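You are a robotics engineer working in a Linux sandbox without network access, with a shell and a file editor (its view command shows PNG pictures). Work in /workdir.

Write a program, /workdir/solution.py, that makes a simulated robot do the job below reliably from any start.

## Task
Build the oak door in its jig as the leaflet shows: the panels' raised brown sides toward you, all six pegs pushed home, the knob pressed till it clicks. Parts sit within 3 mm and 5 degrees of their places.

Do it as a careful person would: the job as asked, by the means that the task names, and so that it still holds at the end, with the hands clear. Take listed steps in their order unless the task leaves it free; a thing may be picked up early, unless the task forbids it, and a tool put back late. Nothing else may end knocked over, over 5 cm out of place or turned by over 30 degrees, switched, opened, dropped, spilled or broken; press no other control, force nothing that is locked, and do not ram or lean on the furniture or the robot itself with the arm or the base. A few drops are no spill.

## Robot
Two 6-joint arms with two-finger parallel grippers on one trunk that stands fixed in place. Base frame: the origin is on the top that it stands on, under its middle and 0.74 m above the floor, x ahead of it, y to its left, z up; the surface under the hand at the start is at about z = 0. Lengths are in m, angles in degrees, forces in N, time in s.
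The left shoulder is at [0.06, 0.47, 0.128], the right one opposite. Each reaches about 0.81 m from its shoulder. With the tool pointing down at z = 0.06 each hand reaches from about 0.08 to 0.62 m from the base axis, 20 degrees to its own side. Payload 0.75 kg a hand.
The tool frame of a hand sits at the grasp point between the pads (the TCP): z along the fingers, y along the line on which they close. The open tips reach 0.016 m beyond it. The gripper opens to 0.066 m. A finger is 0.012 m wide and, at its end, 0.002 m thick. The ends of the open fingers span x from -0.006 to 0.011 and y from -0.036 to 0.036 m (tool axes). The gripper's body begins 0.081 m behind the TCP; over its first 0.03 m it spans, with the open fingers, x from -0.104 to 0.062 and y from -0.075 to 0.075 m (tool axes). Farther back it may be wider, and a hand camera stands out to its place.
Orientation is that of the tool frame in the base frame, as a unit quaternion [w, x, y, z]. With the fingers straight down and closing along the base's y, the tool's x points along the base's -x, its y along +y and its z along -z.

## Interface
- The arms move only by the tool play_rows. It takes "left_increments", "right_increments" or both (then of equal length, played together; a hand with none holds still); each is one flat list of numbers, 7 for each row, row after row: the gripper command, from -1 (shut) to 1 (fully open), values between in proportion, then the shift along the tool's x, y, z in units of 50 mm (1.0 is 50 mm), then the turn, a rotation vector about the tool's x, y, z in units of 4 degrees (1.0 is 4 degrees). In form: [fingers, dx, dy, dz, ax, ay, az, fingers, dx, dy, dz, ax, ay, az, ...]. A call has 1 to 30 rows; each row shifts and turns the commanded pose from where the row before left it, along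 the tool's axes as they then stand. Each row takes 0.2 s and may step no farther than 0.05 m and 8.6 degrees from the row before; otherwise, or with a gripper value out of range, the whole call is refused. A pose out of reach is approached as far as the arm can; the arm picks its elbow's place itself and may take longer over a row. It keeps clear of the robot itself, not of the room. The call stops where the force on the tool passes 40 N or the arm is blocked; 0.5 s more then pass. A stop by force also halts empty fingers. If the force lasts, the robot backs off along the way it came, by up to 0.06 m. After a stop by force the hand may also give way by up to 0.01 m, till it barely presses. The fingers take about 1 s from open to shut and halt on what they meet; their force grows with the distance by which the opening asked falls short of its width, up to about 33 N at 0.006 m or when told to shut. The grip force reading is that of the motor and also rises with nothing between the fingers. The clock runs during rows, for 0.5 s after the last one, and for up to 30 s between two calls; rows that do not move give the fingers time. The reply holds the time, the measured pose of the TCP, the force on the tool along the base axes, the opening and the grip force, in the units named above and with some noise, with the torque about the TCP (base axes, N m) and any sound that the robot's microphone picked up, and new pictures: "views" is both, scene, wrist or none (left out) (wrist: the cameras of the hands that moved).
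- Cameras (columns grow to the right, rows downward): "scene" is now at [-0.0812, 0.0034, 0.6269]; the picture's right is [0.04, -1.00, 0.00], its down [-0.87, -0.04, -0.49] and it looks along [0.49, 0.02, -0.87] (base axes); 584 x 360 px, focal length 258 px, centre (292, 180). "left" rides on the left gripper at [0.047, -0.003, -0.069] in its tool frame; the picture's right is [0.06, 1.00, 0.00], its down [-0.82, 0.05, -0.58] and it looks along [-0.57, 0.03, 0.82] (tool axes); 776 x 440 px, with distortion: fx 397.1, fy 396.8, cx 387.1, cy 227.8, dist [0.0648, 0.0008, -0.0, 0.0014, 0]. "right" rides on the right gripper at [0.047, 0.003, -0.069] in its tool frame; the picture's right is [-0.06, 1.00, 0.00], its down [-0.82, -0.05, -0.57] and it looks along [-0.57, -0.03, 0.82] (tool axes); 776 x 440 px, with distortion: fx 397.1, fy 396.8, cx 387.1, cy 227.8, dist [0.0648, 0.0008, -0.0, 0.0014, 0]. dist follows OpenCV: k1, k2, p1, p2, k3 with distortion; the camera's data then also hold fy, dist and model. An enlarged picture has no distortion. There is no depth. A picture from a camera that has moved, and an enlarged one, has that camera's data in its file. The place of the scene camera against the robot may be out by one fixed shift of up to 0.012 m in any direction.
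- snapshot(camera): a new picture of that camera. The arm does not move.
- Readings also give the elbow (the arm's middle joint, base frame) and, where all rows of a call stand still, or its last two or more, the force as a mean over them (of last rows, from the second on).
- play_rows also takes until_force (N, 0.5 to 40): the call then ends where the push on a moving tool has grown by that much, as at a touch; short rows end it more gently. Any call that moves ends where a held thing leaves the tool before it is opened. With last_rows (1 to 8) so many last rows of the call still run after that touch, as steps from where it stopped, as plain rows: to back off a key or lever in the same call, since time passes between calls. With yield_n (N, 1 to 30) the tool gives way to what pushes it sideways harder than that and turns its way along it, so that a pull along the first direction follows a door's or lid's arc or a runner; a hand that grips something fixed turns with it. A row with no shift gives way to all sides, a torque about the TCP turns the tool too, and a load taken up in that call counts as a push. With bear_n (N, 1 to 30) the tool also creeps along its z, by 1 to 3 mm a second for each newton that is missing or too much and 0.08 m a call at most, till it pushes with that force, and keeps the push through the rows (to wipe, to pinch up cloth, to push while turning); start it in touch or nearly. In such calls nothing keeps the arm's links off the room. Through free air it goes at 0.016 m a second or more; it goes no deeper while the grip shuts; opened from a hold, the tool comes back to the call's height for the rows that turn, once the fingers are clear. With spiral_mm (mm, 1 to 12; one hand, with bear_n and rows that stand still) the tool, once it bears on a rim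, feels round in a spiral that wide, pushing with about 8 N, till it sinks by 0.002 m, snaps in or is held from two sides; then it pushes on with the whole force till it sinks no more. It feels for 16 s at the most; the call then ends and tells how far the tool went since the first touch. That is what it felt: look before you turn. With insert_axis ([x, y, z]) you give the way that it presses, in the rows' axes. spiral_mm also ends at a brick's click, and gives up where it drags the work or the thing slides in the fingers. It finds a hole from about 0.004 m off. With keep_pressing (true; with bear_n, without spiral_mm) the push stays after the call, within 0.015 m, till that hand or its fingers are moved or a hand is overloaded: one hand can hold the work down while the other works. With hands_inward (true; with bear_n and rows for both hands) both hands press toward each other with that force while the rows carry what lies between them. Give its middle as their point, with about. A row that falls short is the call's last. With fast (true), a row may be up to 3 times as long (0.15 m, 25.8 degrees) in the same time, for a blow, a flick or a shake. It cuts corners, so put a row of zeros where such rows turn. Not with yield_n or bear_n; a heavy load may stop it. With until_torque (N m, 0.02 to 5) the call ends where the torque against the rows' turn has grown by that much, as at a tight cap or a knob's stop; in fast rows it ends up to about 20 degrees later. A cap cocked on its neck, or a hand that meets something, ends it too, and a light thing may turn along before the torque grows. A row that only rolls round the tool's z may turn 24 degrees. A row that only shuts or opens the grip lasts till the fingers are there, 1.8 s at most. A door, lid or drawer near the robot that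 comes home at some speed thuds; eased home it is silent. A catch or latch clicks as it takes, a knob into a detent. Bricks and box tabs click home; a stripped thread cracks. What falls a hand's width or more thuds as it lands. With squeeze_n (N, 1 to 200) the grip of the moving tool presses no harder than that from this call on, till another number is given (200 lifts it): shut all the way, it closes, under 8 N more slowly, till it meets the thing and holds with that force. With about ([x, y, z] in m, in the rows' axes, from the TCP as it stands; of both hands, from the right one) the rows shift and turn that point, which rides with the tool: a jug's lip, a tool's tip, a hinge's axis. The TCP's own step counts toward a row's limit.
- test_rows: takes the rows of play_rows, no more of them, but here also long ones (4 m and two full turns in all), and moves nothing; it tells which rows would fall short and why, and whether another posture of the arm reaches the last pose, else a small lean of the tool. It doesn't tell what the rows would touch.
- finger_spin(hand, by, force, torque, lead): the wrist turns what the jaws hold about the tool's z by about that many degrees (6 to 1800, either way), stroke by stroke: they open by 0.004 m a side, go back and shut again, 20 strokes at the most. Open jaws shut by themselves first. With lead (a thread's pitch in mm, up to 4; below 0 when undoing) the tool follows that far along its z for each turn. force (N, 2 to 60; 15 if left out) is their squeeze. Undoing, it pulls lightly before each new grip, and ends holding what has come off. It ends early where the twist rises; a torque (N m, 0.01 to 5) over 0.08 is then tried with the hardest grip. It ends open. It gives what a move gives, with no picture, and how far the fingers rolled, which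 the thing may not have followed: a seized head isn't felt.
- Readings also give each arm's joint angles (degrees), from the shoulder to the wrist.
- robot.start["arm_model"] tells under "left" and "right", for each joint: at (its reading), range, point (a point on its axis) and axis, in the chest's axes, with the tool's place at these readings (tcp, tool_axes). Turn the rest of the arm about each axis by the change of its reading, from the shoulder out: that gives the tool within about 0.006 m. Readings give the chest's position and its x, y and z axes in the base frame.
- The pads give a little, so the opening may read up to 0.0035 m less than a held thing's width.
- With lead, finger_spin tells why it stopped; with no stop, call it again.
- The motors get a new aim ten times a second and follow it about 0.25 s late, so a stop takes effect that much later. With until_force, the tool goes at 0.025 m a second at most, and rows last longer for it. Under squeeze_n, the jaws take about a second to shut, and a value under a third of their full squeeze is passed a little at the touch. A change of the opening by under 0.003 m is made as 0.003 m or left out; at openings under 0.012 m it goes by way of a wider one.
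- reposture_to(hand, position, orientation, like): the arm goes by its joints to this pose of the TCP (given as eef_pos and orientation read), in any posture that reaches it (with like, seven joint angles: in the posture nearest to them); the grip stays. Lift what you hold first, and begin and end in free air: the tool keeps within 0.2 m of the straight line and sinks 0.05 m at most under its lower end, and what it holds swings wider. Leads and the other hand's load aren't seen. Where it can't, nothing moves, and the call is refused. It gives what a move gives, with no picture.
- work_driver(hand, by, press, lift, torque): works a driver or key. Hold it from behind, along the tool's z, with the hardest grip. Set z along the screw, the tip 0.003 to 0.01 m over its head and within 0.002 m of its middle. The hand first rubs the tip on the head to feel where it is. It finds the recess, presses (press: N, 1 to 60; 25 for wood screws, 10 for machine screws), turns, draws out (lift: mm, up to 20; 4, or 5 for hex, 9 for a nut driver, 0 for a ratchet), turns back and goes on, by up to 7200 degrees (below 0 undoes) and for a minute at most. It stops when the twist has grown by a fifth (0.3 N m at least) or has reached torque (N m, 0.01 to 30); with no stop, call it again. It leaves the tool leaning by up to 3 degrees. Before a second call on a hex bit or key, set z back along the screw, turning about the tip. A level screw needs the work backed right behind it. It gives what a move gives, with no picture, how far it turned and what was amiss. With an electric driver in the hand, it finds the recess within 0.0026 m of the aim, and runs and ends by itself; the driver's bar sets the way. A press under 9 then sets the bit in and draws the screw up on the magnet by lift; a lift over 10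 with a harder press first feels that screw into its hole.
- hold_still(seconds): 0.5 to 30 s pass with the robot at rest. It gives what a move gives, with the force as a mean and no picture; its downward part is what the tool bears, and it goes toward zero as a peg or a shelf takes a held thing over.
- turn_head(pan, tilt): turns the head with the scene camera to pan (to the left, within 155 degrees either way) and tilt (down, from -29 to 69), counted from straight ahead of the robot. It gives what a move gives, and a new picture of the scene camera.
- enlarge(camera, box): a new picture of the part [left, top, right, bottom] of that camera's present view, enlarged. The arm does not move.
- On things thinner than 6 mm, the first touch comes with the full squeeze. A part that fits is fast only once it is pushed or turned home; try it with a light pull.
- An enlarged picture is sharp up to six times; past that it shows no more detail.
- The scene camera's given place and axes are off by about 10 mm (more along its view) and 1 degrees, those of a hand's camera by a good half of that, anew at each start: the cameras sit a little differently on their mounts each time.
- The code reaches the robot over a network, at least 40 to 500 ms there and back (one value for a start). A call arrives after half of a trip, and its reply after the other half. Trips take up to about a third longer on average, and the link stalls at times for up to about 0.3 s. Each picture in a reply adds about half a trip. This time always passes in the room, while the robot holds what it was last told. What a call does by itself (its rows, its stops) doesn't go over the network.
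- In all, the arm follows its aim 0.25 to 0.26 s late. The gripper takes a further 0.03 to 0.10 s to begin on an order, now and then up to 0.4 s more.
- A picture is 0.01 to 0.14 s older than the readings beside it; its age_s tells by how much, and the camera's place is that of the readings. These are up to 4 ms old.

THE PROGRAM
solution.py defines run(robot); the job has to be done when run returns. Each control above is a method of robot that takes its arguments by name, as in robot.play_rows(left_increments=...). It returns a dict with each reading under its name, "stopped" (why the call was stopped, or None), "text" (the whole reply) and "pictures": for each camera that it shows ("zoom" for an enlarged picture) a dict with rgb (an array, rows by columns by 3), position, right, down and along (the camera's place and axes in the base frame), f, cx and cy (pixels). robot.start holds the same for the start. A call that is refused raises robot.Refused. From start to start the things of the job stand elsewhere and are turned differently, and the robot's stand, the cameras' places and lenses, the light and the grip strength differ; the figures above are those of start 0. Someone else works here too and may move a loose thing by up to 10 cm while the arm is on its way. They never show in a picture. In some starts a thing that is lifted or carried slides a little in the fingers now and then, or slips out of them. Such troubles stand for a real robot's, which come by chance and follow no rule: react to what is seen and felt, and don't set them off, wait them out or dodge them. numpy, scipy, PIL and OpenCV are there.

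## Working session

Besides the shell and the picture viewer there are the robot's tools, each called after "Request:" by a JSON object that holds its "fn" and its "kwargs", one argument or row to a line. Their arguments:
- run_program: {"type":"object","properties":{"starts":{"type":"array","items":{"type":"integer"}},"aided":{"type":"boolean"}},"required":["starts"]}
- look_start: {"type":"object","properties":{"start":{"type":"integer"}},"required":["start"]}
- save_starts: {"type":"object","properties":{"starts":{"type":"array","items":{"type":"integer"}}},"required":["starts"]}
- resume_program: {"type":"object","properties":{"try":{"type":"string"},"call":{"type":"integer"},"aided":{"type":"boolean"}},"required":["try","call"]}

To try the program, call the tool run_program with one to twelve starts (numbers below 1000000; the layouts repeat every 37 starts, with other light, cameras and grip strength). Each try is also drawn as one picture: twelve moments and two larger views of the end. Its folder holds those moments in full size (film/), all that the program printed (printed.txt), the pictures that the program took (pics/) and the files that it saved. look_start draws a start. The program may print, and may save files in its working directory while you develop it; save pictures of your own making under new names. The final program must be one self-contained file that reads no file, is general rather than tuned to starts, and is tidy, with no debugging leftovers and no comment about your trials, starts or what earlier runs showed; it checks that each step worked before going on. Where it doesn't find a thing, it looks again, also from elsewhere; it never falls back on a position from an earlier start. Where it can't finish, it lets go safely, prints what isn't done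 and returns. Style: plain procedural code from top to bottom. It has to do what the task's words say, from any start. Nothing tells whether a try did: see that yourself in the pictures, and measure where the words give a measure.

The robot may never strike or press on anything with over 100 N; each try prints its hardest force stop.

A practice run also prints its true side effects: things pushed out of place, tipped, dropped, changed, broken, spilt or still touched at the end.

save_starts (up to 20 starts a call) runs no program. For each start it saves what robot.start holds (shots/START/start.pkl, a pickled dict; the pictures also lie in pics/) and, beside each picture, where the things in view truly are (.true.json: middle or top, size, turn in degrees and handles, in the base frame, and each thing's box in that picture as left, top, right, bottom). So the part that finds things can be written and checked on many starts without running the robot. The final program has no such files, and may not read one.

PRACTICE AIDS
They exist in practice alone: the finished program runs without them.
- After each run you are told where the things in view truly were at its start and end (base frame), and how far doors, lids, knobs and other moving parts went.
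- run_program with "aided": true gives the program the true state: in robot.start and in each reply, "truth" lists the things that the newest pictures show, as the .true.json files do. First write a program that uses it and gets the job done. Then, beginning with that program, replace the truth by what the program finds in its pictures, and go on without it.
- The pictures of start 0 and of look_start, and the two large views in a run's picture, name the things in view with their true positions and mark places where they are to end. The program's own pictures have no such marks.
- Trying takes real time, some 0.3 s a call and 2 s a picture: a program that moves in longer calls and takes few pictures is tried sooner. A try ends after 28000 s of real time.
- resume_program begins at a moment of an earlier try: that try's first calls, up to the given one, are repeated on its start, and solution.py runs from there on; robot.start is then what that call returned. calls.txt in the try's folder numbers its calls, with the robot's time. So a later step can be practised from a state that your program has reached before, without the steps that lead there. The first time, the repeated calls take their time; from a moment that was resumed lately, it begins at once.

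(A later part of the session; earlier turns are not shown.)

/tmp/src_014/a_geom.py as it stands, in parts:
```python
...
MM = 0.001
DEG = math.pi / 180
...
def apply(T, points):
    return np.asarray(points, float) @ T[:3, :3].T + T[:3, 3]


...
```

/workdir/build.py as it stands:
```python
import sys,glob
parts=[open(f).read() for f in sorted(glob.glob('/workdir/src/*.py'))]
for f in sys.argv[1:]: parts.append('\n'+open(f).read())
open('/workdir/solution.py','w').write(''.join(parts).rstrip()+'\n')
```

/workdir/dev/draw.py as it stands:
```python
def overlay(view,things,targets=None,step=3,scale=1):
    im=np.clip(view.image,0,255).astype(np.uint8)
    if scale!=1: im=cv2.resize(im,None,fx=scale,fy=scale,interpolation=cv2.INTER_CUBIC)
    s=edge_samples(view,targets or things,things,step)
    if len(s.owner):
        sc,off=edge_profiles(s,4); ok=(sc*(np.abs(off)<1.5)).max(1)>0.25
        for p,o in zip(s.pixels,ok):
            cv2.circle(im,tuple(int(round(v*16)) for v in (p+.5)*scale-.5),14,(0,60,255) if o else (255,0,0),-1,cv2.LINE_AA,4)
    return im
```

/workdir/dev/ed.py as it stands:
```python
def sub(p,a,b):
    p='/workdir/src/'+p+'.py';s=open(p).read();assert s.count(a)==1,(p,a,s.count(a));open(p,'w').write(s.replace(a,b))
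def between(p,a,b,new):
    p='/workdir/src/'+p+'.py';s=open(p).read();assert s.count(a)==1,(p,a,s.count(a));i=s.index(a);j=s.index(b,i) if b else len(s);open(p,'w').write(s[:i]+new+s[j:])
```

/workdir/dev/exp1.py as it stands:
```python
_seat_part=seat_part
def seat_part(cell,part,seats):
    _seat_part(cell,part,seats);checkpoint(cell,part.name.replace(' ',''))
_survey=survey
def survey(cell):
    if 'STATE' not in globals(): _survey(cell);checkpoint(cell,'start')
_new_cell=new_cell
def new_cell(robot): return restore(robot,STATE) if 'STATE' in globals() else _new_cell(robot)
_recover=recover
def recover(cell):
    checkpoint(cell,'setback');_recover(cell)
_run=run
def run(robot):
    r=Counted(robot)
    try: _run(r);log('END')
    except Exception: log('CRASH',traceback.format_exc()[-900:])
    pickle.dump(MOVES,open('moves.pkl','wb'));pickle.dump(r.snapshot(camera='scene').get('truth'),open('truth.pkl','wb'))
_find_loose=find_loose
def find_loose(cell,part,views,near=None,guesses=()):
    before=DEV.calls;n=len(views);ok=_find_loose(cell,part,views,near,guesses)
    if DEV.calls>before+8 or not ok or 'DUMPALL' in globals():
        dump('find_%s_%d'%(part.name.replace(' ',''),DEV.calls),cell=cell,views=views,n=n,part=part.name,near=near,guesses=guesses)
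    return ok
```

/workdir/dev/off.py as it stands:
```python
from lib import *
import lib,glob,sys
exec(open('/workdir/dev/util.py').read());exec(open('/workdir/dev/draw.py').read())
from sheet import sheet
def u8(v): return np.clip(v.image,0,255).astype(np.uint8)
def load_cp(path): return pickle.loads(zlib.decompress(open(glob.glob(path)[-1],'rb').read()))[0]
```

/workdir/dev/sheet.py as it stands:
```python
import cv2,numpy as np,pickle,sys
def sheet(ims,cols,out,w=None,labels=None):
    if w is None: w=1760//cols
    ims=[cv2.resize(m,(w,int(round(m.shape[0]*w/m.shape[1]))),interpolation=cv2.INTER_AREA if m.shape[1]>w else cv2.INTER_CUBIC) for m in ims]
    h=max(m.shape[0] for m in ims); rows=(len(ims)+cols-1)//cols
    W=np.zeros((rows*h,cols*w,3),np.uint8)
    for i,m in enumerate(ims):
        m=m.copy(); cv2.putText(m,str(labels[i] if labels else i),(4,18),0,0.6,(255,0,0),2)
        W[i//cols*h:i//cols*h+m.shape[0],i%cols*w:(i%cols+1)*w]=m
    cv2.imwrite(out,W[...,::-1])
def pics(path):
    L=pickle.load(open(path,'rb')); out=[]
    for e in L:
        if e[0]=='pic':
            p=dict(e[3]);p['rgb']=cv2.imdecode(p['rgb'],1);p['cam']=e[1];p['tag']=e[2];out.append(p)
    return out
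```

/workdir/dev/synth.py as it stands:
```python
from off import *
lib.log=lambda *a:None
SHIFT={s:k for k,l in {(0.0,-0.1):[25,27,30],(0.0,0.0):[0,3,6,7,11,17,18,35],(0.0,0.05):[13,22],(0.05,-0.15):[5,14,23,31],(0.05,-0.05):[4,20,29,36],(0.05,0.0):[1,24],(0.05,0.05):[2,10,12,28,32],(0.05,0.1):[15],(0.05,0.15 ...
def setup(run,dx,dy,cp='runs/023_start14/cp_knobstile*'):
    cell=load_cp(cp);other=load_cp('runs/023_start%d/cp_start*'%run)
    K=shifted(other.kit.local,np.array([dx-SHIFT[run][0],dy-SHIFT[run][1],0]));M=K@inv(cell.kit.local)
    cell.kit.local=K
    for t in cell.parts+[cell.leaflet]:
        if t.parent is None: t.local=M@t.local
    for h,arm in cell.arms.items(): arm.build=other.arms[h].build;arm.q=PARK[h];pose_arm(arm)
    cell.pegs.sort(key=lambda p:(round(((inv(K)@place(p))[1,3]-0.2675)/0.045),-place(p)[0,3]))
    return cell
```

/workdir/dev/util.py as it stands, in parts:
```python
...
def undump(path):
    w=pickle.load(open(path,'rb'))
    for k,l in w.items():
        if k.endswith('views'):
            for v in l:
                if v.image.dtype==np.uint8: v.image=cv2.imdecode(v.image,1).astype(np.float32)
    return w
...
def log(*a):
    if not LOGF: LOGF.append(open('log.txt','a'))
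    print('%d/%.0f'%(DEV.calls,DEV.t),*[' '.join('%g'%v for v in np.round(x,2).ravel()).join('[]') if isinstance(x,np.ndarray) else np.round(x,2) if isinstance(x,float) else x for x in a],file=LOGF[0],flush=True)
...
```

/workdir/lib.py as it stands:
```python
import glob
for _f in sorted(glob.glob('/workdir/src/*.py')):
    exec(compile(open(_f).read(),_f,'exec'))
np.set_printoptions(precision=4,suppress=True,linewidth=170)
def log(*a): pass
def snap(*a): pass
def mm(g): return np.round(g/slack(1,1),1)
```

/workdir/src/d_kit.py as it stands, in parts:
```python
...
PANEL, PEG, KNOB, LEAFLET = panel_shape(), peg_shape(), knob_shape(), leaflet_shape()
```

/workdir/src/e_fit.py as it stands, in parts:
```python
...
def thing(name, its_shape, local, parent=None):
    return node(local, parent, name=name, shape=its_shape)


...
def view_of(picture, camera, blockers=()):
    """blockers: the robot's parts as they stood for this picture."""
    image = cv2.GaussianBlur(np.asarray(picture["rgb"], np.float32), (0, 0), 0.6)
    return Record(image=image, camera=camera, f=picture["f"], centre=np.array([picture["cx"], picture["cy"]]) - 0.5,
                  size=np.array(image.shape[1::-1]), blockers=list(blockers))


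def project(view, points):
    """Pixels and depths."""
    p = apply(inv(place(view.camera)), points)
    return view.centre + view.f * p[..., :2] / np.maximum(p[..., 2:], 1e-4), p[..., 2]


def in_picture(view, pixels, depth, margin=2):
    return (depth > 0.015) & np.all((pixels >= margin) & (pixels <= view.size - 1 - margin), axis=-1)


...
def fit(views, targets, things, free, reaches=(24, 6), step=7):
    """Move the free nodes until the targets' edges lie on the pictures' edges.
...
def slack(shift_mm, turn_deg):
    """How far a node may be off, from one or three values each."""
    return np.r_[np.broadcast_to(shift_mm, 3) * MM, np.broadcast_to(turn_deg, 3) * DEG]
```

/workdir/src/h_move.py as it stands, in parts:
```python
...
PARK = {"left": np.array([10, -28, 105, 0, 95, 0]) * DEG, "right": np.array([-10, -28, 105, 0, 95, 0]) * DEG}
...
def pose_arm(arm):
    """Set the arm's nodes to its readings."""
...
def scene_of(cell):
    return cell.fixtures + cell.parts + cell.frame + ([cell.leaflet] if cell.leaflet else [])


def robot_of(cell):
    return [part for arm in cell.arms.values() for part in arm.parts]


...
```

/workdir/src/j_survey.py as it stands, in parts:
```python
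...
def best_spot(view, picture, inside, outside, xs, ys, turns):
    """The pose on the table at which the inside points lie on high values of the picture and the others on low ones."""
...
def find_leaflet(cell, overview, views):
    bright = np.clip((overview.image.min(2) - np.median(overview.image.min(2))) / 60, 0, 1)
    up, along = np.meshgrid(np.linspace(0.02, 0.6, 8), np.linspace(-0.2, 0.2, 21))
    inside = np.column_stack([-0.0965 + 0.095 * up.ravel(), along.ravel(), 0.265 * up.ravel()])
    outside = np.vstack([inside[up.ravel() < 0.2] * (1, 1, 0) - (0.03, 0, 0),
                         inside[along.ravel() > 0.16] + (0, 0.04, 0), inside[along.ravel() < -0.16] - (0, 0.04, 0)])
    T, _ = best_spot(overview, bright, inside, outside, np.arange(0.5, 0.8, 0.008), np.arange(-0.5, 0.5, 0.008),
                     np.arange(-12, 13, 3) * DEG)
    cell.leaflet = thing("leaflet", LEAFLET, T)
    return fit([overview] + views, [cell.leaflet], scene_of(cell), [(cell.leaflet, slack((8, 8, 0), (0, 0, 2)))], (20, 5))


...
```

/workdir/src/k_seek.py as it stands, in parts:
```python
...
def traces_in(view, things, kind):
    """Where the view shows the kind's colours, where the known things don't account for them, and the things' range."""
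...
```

Request:
{"fn": "run_program", "kwargs": {
  "starts": [31],
  "aided": true
}}

```text
start 31: the program ran to its end; ended at 941 s after 144 calls; force stops 0; side effects: none; picture: runs/026_start31/film.png
truly, at the start (base frame, m): plain door stile middle [0.331, 0.364, 0.023], turned -179.0 degrees; knob stile middle [0.51, 0.02, 0.031], turned -90.0 degrees; end rail middle [0.473, -0.087, 0.028], turned 175.0 degrees; double-grooved rail middle [0.254, -0.269, 0.01], turned 13.0 degrees; end rail middle [0.511, -0.272, 0.01], turned 1.0 degrees; raised door panel middle [0.358, -0.5, 0.08], turned -90.0 degrees; raised door panel middle [0.433, -0.5, 0.08], turned -90.0 degrees; walnut peg middle [0.277, 0.098, 0.03], turned -90.0 degrees; walnut peg middle [0.277, 0.143, 0.03], turned -90.0 degrees; walnut peg middle [0.277, 0.188, 0.03], turned -90.0 degrees; walnut peg middle [0.277, 0.233, 0.03], turned -90.0 degrees; walnut peg middle [0.367, 0.098, 0.03], turned -90.0 degrees; walnut peg middle [0.367, 0.143, 0.03], turned -90.0 degrees; door knob middle [0.356, 0.233, 0.029], turned -90.0 degrees; door leaflet middle [0.677, -0.196, 0.133], turned -89.0 degrees
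truly, at the end (base frame, m): plain door stile middle [0.331, 0.364, 0.023], turned -179.0 degrees; knob stile middle [0.51, 0.02, 0.031], turned -90.0 degrees; end rail middle [0.473, -0.087, 0.028], turned 175.0 degrees; double-grooved rail middle [0.254, -0.269, 0.01], turned 13.0 degrees; end rail middle [0.511, -0.272, 0.01], turned 1.0 degrees; raised door panel middle [0.358, -0.5, 0.08], turned -90.0 degrees; raised door panel middle [0.433, -0.5, 0.08], turned -90.0 degrees; walnut peg middle [0.277, 0.098, 0.03], turned -90.0 degrees; walnut peg middle [0.277, 0.143, 0.03], turned -90.0 degrees; walnut peg middle [0.277, 0.188, 0.03], turned -90.0 degrees; walnut peg middle [0.277, 0.233, 0.03], turned -90.0 degrees; walnut peg middle [0.367, 0.098, 0.03], turned -90.0 degrees; walnut peg middle [0.367, 0.143, 0.03], turned -90.0 degrees; door knob middle [0.356, 0.233, 0.029], turned -90.0 degrees
Setback: the rail 2 is nowhere to be seen
Not done: plain stile, knob stile, panel 1, panel 2, peg 1, peg 2, peg 3, peg 4, peg 5, peg 6, knob, rail 1, rail 2, rail 3
```

```bash
cd /workdir; ls -la runs/026_start31/find*; grep seek runs/026_start31/log.txt | head -4 | cut -c1-120; cat > /tmp/a.py <<'E'
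from off import *
lib.log=lambda *a:None
w=undump(sorted(glob.glob('runs/026_start31/find_rail2*'))[0]);cell,views=w['cell'],w['views'];print(w['n'],len(views))
part=[p for p in cell.parts if p.name==w['part']][0]
K=cell.kit.local;spot=apply(K,np.array([0.473-0.35,-0.087+0.17,0.028]));print(spot)
traces=[traces_in(v,[t for t in scene_of(cell) if t is not part],'rail') for v in views[:w['n']+4]]
ims=[]
for t in traces:
    px,d=project(t.view,spot[None])
    if in_picture(t.view,px,d,20)[0]:
        im=u8(t.view).copy();c=cv2.findContours(t.fresh,cv2.RETR_LIST,cv2.CHAIN_APPROX_NONE)[0];cv2.drawContours(im,c,-1,(255,0,0),1)
        r=int(0.13*t.view.f/d[0]);M=np.array([[1,0,r-px[0,0]],[0,1,r-px[0,1]]])*(190/r)
        ims.append(cv2.warpAffine(im,M,(380,380))[...,::-1])
print(len(ims));ims=ims[:8];ims+=[ims[0]*0]*(-len(ims)%4)
cv2.imwrite('v/a.png',np.vstack([np.hstack(ims[i:i+4]) for i in range(0,len(ims),4)]))
E
./py 200 /tmp/a.py
```

```text
-rw-r--r-- 1 agent agent 14215648 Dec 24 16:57 runs/026_start31/find_plainstile_46.pkl
-rw-r--r-- 1 agent agent 14215642 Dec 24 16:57 runs/026_start31/find_rail1_46.pkl
-rw-r--r-- 1 agent agent 25652045 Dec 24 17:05 runs/026_start31/find_rail2_114.pkl
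-rw-r--r-- 1 agent agent 30436905 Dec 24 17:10 runs/026_start31/find_rail3_142.pkl
46/132 seek plain stile [450.58 14.62 30.5] [451 18 33] (np.float64(-0.75), 0.1, 1200, True)
46/132 seek plain stile [264 -304 12] [203 -219 131] (np.float32(0.08), 0.11, 265, True)
46/132 seek plain stile [304 360 12] [326 357 22] (np.float32(0.97), 0.8, 433, True)
46/132 seek rail 1 [264 -304 12] [259 -278 10] (np.float32(0.92), 0.86, 333, True)
18 46
[ 0.4752 -0.092   0.028 ]
13
```

View /workdir/v/a.png

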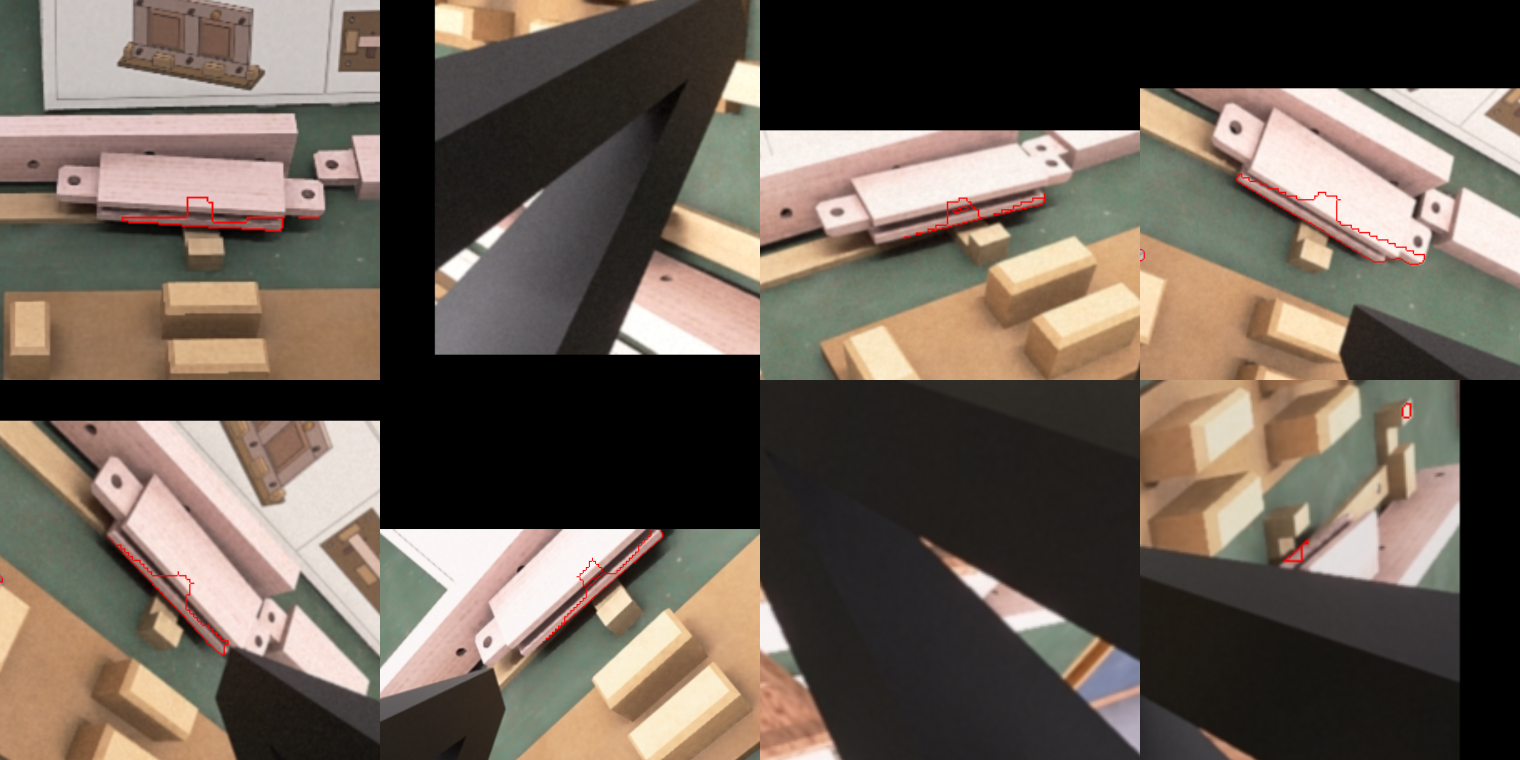

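```bash
cd /workdir; cat > /tmp/a.py <<'E'
from off import *
import json,re
from synth import SHIFT
for d in sorted(glob.glob('runs/02[346]_start*')):
    s=int(d.split('start')[1]);l=[x for x in open(d+'/log.txt') if ' kit ' in x]
    if not l: continue
    n=np.array(re.findall(r'-?[\d.]+',l[0].split('kit')[1]),float)
    t=[x for x in json.load(open('shots/%d/pics/000_scene.true.json'%s)) if 'leaflet' in x['name']][0]
    print(d[5:],np.round(n[3:5]-n[:2]-(np.array(t['centre'][:2])-(0.3,-0.02)-SHIFT[s])*1000),end='; ')
L=np.array([[*(np.array(t['centre'][:2])-(0.3,-0.02)-SHIFT[s]),t['yaw']] for s in range(37) for t in json.load(open('shots/%d/pics/000_scene.true.json'%s)) if 'leaflet' in t['name']])
print(L.min(0),L.max(0))
E
./py 100 /tmp/a.py; ls runs/026_start31/pics | head -12 | tr '\n' ' '; head -8 runs/026_start31/calls.txt | cut -c1-100; cat runs/026_start31/pics/007*.json | head -c 600
```

```text
000_left.json 000_left.png 000_right.json 000_right.png 000_scene.json 000_scene.png 009_scene.json 009_scene.png 010_zoom.json 010_zoom.png 011_zoom.json 011_zoom.png 1 6.8 s play_rows
2 10.5 s play_rows
3 11.5 s reposture_to
4 18.3 s play_rows
5 19.9 s play_rows
6 21.0 s reposture_to
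7 22.4 s turn_head
8 22.8 s enlargeTraceback (most recent call last):
  File "/tmp/a.py", line 8, in <module>
    t=[x for x in json.load(open('shots/%d/pics/000_scene.true.json'%s)) if 'leaflet' in x['name']][0]
                                                                                         ~^^^^^^^^
TypeError: string indices must be integers, not 'str'
cat: 'runs/026_start31/pics/007*.json': No such file or directory
```

```bash
cd /workdir; sed -i "s/json.load(open('shots\/%d\/pics\/000_scene.true.json'%s))/json.load(open('shots\/%d\/pics\/000_scene.true.json'%s))['things']/g; s/if 'leaflet' in x\['name'\]\]\[0\]/if 'leaflet' in x['name']]+[{'centre':[9,9]}];t=t[0]/" /tmp/a.py; ./py 100 /tmp/a.py; cat runs/026_start31/pics/010_zoom.json | tr -d ' \n' | head -c 500
```

```text
023_start0 [ 6. -0.]; 023_start14 [ 6. 11.]; 023_start16 [-8348. -8831.]; 023_start23 [5. 1.]; 023_start24 [-13.   6.]; 023_start28 [ 5. -2.]; 023_start4 [7. 5.]; 023_start5 [-4.  9.]; 023_start9 [-8329. -8943.]; 024_start0 [ 6. -0.]; 024_start13 [6. 2.]; 024_start17 [-8.  3.]; 024_start2 [1. 1.]; 024_start20 [5. 0.]; 024_start22 [6. 8.]; 024_start26 [-3.  3.]; 024_start31 [-92.  57.]; 024_start35 [6. 1.]; 024_start5 [-3.  9.]; 024_start6 [ 6. -2.]; 024_start9 [-8329. -8943.]; 026_start31 [-102.   59.]; [  0.292  -0.141 -96.   ] [  0.331   0.012 -86.   ]
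{"position":[-0.0738,-0.0001,0.6339],"right":[-0.0009,-1.0,0.0],"down":[-0.829,0.0008,-0.5593],"along":[0.5593,-0.0005,-0.829],"f":247.4,"cx":292.0,"cy":180.0,"age_s":0.126}
```

```bash
cd /workdir/dev; python3 - <<'E'
from ed import *
between('j_survey','    T, _ = best_spot(overview, bright, inside','def new_part','''    found = []
    for near in np.arange(0.5, 0.8, 0.04):
        T, _ = best_spot(overview, bright, inside, outside, near + np.arange(5) * 0.008, np.arange(-0.5, 0.5, 0.008),
                         np.arange(-12, 13, 3) * DEG)
        cell.leaflet = thing("leaflet", LEAFLET, T)
        result = fit([overview] + views, [cell.leaflet], scene_of(cell), [(cell.leaflet, slack((8, 8, 0), (0, 0, 2)))], (20, 5))
        found.append((result.overall, cell.leaflet))
        log("leaflet", cell.leaflet.local[:2, 3] / MM, result.overall, result.weakest, result.total)
    cell.leaflet = max(found, key=lambda pair: pair[0])[1]


''')
E
cd ..; python3 build.py dev/util.py dev/exp1.py; sed -n '/^def view_of/,/^def /p' src/e_fit.py src/i_see.py | head -20; cat > /tmp/a.py <<'E'
from off import *
import json
from synth import SHIFT
from multiprocessing import Pool
def job(d):
    s=int(d.split('start')[1]);out=[];lib.log=lambda *a:out.append(a)
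    cell=undump(glob.glob(d+'/find_plain*')[0])['cell'] if s==31 else load_cp(d+'/cp_start*')
    cell.parts=[];cell.leaflet=None
    for h,a in cell.arms.items(): a.q=PARK[h];pose_arm(a)
    fs=sorted(glob.glob(d+'/pics/*_zoom.json'))[:7];vs=[]
    for f in fs:
        p=json.load(open(f));p['rgb']=cv2.imread(f[:-4]+'png')[...,::-1];vs.append(view_of(p,cell.head,robot_of(cell)+cell.frame))
    find_leaflet(cell,vs[0],vs[1:])
    t=[x for x in json.load(open('shots/%d/pics/000_scene.true.json'%s))['things'] if 'leaflet' in x['name']]+[{'centre':[9,9]}]
    return s,np.round((cell.leaflet.local[:2,3]-cell.kit.local[:2,3]-(np.array(t[0]['centre'][:2])-(0.3,-0.02)-SHIFT[s]))*1000),' '.join('%.0f:%.2f'%(o[1][0],o[2]) for o in out)
with Pool(2) as p:
    for r in p.imap(job,['runs/026_start31']+[d for d in sorted(glob.glob('runs/02[34]_start*')) if glob.glob(d+'/cp_start*')][::2]): print(*r)
E
./py 400 /tmp/a.py
```

```text
def view_of(picture, camera, blockers=()):
    """blockers: the robot's parts as they stood for this picture."""
    image = cv2.GaussianBlur(np.asarray(picture["rgb"], np.float32), (0, 0), 0.6)
    return Record(image=image, camera=camera, f=picture["f"], centre=np.array([picture["cx"], picture["cy"]]) - 0.5,
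                  size=np.array(image.shape[1::-1]), blockers=list(blockers))


def project(view, points):
31 [6. 5.] 537:0.18 578:0.36 590:0.62 627:0.28 686:0.78 687:0.80 752:0.62 794:0.32
0 [ 6. -0.] 507:0.38 555:0.19 607:0.46 624:0.55 679:0.50 723:0.24 775:0.13 815:0.41
16 [-8348. -8831.] 537:0.44 537:0.45 619:0.37 646:0.63 646:0.62 701:0.53 749:0.48 768:0.17
24 [ 5. -2.] 535:0.13 546:0.31 614:0.35 667:0.33 670:0.39 689:0.57 749:0.46 794:0.32
4 [7. 5.] 540:0.30 532:0.23 617:0.26 659:0.41 672:0.62 728:0.45 733:0.40 776:0.29
9 [-8271. -8927.] 522:0.15 586:0.36 601:0.25 668:0.42 668:0.48 727:0.55 771:0.31 775:0.28
13 [226. 567.] 518:0.24 571:0.27 596:0.55 650:0.53 651:0.48 692:0.42 767:0.08 816:0.61
2 [1. 1.] 524:0.14 568:0.37 576:0.34 659:0.52 660:0.52 725:0.38 767:0.27 772:0.40
22 [6. 8.] 512:0.31 555:0.29 616:0.37 631:0.55 687:0.54 731:0.26 732:0.28 815:0.39
35 [6. 1.] 530:0.18 574:0.27 620:0.63 621:0.64 679:0.52 725:0.29 733:0.25 816:0.38
6 [ 6. -2.] 523:0.23 580:0.27 611:0.68 611:0.68 667:0.47 709:0.31 775:0.12 809:0.16
```

```bash
cd /workdir/dev; python3 - <<'E'
from ed import *
sub('j_survey','''        T, _ = best_spot(overview, bright, inside, outside, near + np.arange(5) * 0.008, np.arange(-0.5, 0.5, 0.008),
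                         np.arange(-12, 13, 3) * DEG)''','''        T, score = best_spot(overview, white, inside, outside, near + np.arange(5) * 0.008, np.arange(-0.5, 0.5, 0.008),
                             np.arange(-12, 13, 3) * DEG)''')
sub('j_survey','''    bright = np.clip((overview.image.min(2) - np.median(overview.image.min(2))) / 60, 0, 1)
''','''    bright = np.clip((overview.image.min(2) - np.median(overview.image.min(2))) / 60, 0, 1)
    redness = cv2.GaussianBlur(np.log((overview.image[..., 0] + 14) / (overview.image[..., 1] + 14)), (0, 0), 1)
    white = bright * np.clip(1.5 - (redness - np.quantile(redness[bright > 0.9 * bright.max()], 0.3)) / 0.04, 0, 1)
''')
sub('j_survey','found.append((result.overall, cell.leaflet))','found.append((score + 0.5 * result.overall, cell.leaflet))')
sub('j_survey','result.overall, result.weakest, result.total)','result.overall, score)')
E
cd ..; python3 build.py dev/util.py dev/exp1.py; sed -i "s/'%.0f:%.2f'%(o\[1\]\[0\],o\[2\])/'%.0f:%.0f,%.0f'%(o[1][0],o[2]*100,o[3]*100)/; s/\]\[::2\]/]/" /tmp/a.py; ./py 500 /tmp/a.py | cut -c1-110
```

```text
31 [6. 5.] 533:22,31 578:36,48 606:60,50 641:23,40 686:78,55 693:36,37 751:33,41 808:24,47
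0 [-11.   7.] 538:31,41 551:28,45 607:46,60 624:55,54 681:42,41 733:13,46 758:11,48 815:41,57
14 [ 6. 11.] 516:21,30 558:54,46 578:31,47 672:62,55 673:61,63 708:28,40 756:23,43 818:11,48
16 [-8348. -8831.] 537:34,32 589:26,43 619:37,43 646:63,59 646:63,42 720:29,39 762:29,44 785:23,44
23 [5. 1.] 554:21,31 567:22,44 585:40,47 659:39,44 675:76,55 713:20,32 761:19,41 802:18,45
24 [ 5. -1.] 518:20,29 569:23,41 614:35,44 667:33,63 688:57,70 689:57,51 751:28,47 794:32,55
28 [ 5. -2.] 535:16,37 564:28,44 586:22,47 662:41,57 672:52,59 728:24,36 772:22,47 812:16,49
4 [7. 5.] 531:23,30 555:18,40 634:33,39 672:62,57 661:41,58 724:18,36 777:26,46 790:19,48
5 [4. 7.] 540:30,26 559:42,37 599:24,46 680:54,56 680:53,65 709:37,33 757:19,43 809:18,48
9 [-8329. -8943.] 536:17,23 581:35,34 601:25,46 668:42,60 669:48,64 726:53,40 764:21,48 776:31,49
0 [-12.   7.] 540:31,44 558:25,46 607:46,61 624:56,52 682:30,39 735:14,46 743:14,49 816:41,57
13 [6. 2.] 518:24,42 581:26,54 596:55,65 648:41,37 690:38,46 690:39,42 773:11,35 816:61,42
17 [-8.  3.] 499:17,25 562:30,50 615:43,65 630:58,57 683:38,41 700:18,46 747:19,47 810:9,50
2 [18. -3.] 543:30,27 569:25,37 607:36,45 653:46,56 676:53,61 723:28,39 772:19,44 788:13,46
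20 [ 5. -0.] 528:18,25 586:22,38 620:46,48 648:23,47 678:67,66 686:44,36 757:28,43 809:23,48
22 [6. 8.] 523:25,44 527:25,47 616:37,59 631:55,58 694:8,37 731:27,45 759:13,48 815:10,55
26 [ 5. -0.] 522:20,33 550:28,42 619:33,44 654:53,66 654:53,54 712:34,39 758:47,45 785:16,43
35 [6. 1.] 509:15,38 574:27,49 621:64,61 621:63,64 682:36,39 708:16,46 746:21,49 816:37,56
5 [-3.  9.] 498:9,26 557:43,39 631:25,45 652:17,58 673:44,67 687:22,34 758:20,42 804:18,48
6 [ 6. -2.] 534:21,42 581:29,49 611:68,60 611:68,47 681:26,41 733:15,44 741:11,43 818:45,48
9 [-8327. -8941.] 513:31,23 573:39,35 602:25,46 668:43,60 671:44,65 726:53,39 774:28,49 777:19,49
```

```bash
cd /workdir && wc -l src/*.py && ls runs | tail -30
```

```text
    74 src/a_geom.py
   108 src/b_kin.py
    74 src/c_shapes.py
   102 src/d_kit.py
   244 src/e_fit.py
    86 src/f_body.py
   131 src/g_plan.py
   278 src/h_move.py
   204 src/i_see.py
   125 src/j_survey.py
   277 src/k_seek.py
   306 src/l_grip.py
   243 src/m_take.py
   211 src/n_seat.py
   161 src/o_door.py
    90 src/z_main.py
  2714 total
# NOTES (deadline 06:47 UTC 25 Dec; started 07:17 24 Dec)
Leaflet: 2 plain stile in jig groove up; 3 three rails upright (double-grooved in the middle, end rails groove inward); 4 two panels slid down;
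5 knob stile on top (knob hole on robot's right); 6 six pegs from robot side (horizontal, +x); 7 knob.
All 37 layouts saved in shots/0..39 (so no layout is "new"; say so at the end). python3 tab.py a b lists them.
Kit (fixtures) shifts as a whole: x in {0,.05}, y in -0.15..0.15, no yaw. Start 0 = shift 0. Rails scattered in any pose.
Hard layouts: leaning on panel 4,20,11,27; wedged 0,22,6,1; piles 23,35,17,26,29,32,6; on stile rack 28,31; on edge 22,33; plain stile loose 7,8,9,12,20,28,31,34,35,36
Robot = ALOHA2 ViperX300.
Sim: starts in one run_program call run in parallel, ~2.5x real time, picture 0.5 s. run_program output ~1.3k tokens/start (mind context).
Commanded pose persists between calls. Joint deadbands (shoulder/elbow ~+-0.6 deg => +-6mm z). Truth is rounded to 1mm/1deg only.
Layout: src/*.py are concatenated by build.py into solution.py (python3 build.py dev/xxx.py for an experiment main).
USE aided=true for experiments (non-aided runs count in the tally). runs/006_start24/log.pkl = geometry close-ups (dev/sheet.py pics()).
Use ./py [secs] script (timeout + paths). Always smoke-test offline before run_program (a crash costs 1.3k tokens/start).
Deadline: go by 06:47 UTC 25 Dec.
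019_start14
020_start24
021_start18
022_start18
023_start0
023_start14
023_start16
023_start17
023_start2
023_start22
023_start23
023_start24
023_start28
023_start4
023_start5
023_start9
024_start0
024_start13
024_start17
024_start2
024_start20
024_start22
024_start26
024_start31
024_start35
024_start5
024_start6
024_start9
025_start31
026_start31
```

```bash
cd /workdir && cat src/o_door.py src/z_main.py
```

```text
# ---------------------------------------------------------------- the door

def lower_pose(cell):
    """Where the plain stile is, or is to be."""
    return place(cell.lower) if cell.lower.done else place(cell.jig) @ pose((0, 0, 0.0345))


def door_axes(cell):
    """The plain stile's middle with the jig's axes."""
    return pose(lower_pose(cell)[:3, 3], place(cell.jig)[:3, :3])


def free_seats(parts, seats):
    return [seat for seat in seats if not any(p.done and norm(place(p)[:3, 3] - seat.poses[0][:3, 3]) < 0.02 for p in parts)]


def seats_for(cell, part):
    """The seats that are open to the part."""
    D = door_axes(cell)
    if part is cell.lower:
        return [seat_of("jig", [D, D @ HALF_TURNS[2]], -EZ, (44, 32, 24))]
    if part.kind == "rail":
        seats = [seat_of("mortise", [D @ pose((0, end * RAIL_PITCH, 0.085)) @ S for S in [np.eye(4)] + HALF_TURNS
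                                     if end == 0 or S[1, 1] * part.grooves[0] == -end], -EZ, (40, 28, 21.5), mates=[cell.lower])
                 for end in ((0,) if len(part.grooves) == 2 else (-1, 1))]
        return free_seats(cell.rails, seats)
    if part.kind == "panel":
        seats = [seat_of("bay", [D @ pose((0, y, 0.085))], -EZ, (175, 133, 30), mates=cell.rails) for y in BAYS[::-1]]
        return free_seats(cell.panels, seats)[:1]
    if part is cell.upper:
        return [seat_of("top", [D @ pose((0, 0, 0.17))], -EZ, (40, 28, 21.5), mates=cell.rails + cell.panels)]
    U = pose(place(cell.upper)[:3, 3], D[:3, :3])
    if part.kind == "peg":
        seats = [seat_of("hole", [T @ pose((-0.0095, end * RAIL_PITCH, z))], EX, (36, 24, 11), worth - end, [stile] + cell.rails, play)
                 for T, z, stile, worth, play in ((D, 0.0055, cell.lower, 0.5, 0.002), (U, -0.0055, cell.upper, 0.0, 0.012))
                 for end in (-1, 0, 1)]
        return free_seats(cell.pegs, seats)
    return [seat_of("hole", [U @ pose((-0.0095, -0.08, 0.0025))], EX, (23, 11, 4), 0.0, [cell.upper] + cell.rails, 0.012)]


def lies_on(upper, lower):
    """Whether lifting the lower part would meet the upper one."""
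    boxes, points = boxes_of([upper]), apply(place(lower), surface_points(lower.shape, 0.004))
    boxes.middles[0, 2] = -2
    return min(box_gaps(boxes, points + h * EZ, 0.02).min() for h in (0.006, 0.012, 0.02, 0.03)) < -1.5 * MM


def clear_the_way(cell):
    """Lay aside, topmost first, each rail that is in the way or would be out of reach once the others stand."""
    D = door_axes(cell)
    ghosts = [thing("", PLAIN_STILE, D)] + [thing("", RAILS[()], D @ pose((0, end * RAIL_PITCH, 0.085))) for end in (-1, 0, 1)]
    settled = []
    for _ in range(9):
        loose = [r for r in cell.rails if not r.done and all(r is not s for s in settled)]
        if not loose:
            return
        park_free_arms(cell)
        loose.sort(key=lambda r: (r is not cell.arms["left"].load and r is not cell.arms["right"].load,
                                  any(lies_on(other, r) for other in loose if other is not r), -place(r)[2, 3]))
        for rail in loose:
            seats = seats_for(cell, rail)
            aside = place(rail)[2, 3] > 0.0125 or (not cell.lower.done and lies_on(rail, cell.lower))
            cell.ghosts = ghosts
            plan = None if aside else best_plan(cell, rail, seats)
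            if plan and plan.put.seat.name != "table":
                settled.append(rail)
                break
            cell.ghosts = []
            takes = direct_plans(cell, rail, [])[0]
            cell.ghosts = ghosts
            plan = table_plan(cell, rail, takes, direct_plans(cell, rail, seats)[1])
            cell.ghosts = []
            if plan:
                carry_out(cell, rail, plan)
                if rail.lost:
                    raise Setback("the %s has moved" % rail.name)
                break
        cell.ghosts = []


def steps_of(cell):
    return [[cell.lower], cell.rails, cell.panels, [cell.upper], cell.pegs, [cell.knob]]


def next_part(cell):
    """The first part that isn't home, and of its group one that is in a hand. Pegs that crept out wait for a knob in the hand."""
    if holder_of(cell, cell.knob):
        return cell.knob
    for group in steps_of(cell):
        waiting = [part for part in group if not part.done]
        if waiting:
            return next((part for part in waiting if holder_of(cell, part)), waiting[0])
    return None


def built_in(cell, part):
    """Whether a later part holds this one in its seat."""
    later = {"rail": [cell.upper], "panel": [cell.upper], "stile": cell.rails if part is cell.lower else cell.pegs}
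    return any(p.done for p in later.get(part.kind, []))


def check_seats(cell):
    """Look whether the seated parts that could come out are still home, from the head and if need be from close by."""
    for part in [p for p in cell.parts if p.done and not built_in(cell, p)]:
        before, views = place(part), [head_look(cell, part.home[:3, 3], head_zoom(part))]
        left = seated_fit(cell, part, views)
        put(part, before)
        if left is None or left > 2.5 * MM:
            part.steady = False
            left = seated_fit(cell, part, [frozen(views[0])] + look_round(cell, apply(before, part.skin), [], 2))
            part.done = part.steady = left is not None and left < 2.5 * MM
            part.lost, part.rest = left is None, before
            park_free_arms(cell)


def check_loose(cell, views):
    """Look whether the parts that wait their turn are still where they were."""
    for part in [p for p in cell.parts if not (p.done or p.lost or is_round(p) or holder_of(cell, p))]:
        before, chosen = place(part), best_views(part, scene_of(cell), views, 2, 10)
        if chosen and (not refit(cell, part, chosen, 1.5, 1.5) or apart(part, before, place(part)) > 0.005):
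            part.lost, part.rest = True, place(part)
        put(part, before)


def find_lost(cell, views, nearby):
    """Find each part whose place isn't known; nearby tells by their names where they were last."""
    lost = [part for part in cell.parts if part.lost]
    for part in lost:
        put(part, NOWHERE)
    for part in lost:
        alike = [part] + [other for other in lost if other is not part and other.kind == part.kind != "stile"]
        guesses = [T for other in alike for T in (other.rest, other.home) if T is not None and T[2, 3] > 0]
        part.lost = not find_loose(cell, part, views, nearby.get(part.name), guesses)
        part.grooves, cell.cleared = (), False
    if any(part.lost for part in lost):
        raise Setback("the %s is nowhere to be seen" % next(part.name for part in lost if part.lost))
    rails = [rail for rail in cell.rails if not rail.grooves]
    if rails:
        read_grooves(cell, rails, views)


def recover(cell):
    """After a setback: free the hands of what they don't hold, and find again whatever has moved."""
    for arm in cell.arms.values():
        if arm.load:
            set_fingers(cell, arm, 0)
            if not holds(arm):
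                unload(arm, True)
        if arm.load is None and arm.opening < 0.01:
            set_fingers(cell, arm, 0.025)
    nearby = {part.name: place(part)[:3, 3] for part in cell.parts if place(part)[2, 3] > -0.5}
    for part in cell.parts:
        if part.lost:
            put(part, NOWHERE)
    park_free_arms(cell)
    check_seats(cell)
    views = [frozen(v) for v in table_views(cell)]
    check_loose(cell, views)
    find_lost(cell, views, nearby)


# ---------------------------------------------------------------- the job

def survey(cell):
    """Find the kit, learn the arms' errors on it, and find the parts."""
    for arm in cell.arms.values():
        draw_back(cell, arm)
    for pan, tilt in ((0, 56), (0, 50), (0, 62), (12, 56), (-12, 56)):
        cell.head = node(camera_pose(cell.robot.turn_head(pan=pan, tilt=tilt)["pictures"]["scene"]))
        overview = head_view(cell)
        found, views = find_kit(cell, overview)
        if found:
            break
    else:
        raise Setback("the jig is nowhere to be seen")
    find_leaflet(cell, overview, views)
    fill_racks(cell)
    log("kit", cell.kit.local[:3, 3] / MM, "leaflet", cell.leaflet.local[:3, 3] / MM)
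    views = [frozen(v) for v in views]
    for arm in cell.arms.values():
        views += calibrate(cell, arm)
        park(cell, arm)
    for part in cell.parts:
        chosen = best_views(part, scene_of(cell), views, 5)
        seen = chosen and refit(cell, part, chosen, 6 if part.kind == "stile" else 1.5, 1)
        part.lost = part.kind == "stile" and not seen
    for k in range(3):
        cell.rails.append(new_part(cell, "rail", "rail %d" % (k + 1), RAILS[()], 0.07, NOWHERE))
        cell.rails[-1].lost = True
    find_lost(cell, views, {})


def build_door(cell):
    """Seat the parts in their order. After a setback, look what has happened and go on from there."""
    setbacks, checked = 0, False
    while setbacks < 7 and not (checked and next_part(cell) is None):
        try:
            if setbacks or any(part.lost for part in cell.parts):
                recover(cell)
            part, checked = next_part(cell), False
            if part is None:
                park_free_arms(cell)
                check_seats(cell)
                checked = True
                continue
            for arm in cell.arms.values():
                if arm.load and arm.load is not part:
                    empty_hand(cell, arm)
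            if not cell.cleared and (part is cell.lower or part.kind == "rail"):
                clear_the_way(cell)
                cell.cleared = True
            seat_part(cell, part, seats_for(cell, part))
            setbacks = 0
            for arm in cell.arms.values():
                arm.barred.clear()
        except Setback as setback:
            log("SETBACK", setback)
            print("Setback:", setback)
            setbacks += 1


def empty_hand(cell, arm):
    """Lay down what the hand still holds, and draw the arm back."""
    if arm.load:
        part = arm.load
        plan = table_plan(cell, part, *direct_plans(cell, part, []))
        if plan:
            lay_down(cell, arm, plan.put.pose)
        else:
            lowest = apply(place(part), part.skin)[:, 2].min()
            slide(cell, arm, shifted(place(arm.tool), -lowest * EZ), 0.006, free=False)
            let_go(cell, arm, part)
    park(cell, arm)


def run(robot):
    cell = new_cell(robot)
    try:
        survey(cell)
        build_door(cell)
    except Setback as setback:
        print("Setback:", setback)
    for arm in cell.arms.values():
        try:
            empty_hand(cell, arm)
        except Setback as setback:
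            print("Setback:", setback)
    undone = [part.name for part in cell.parts if not part.done] if cell.parts else ["the whole door"]
    print("Not done: " + ", ".join(undone) if undone else "The door is built.")
```

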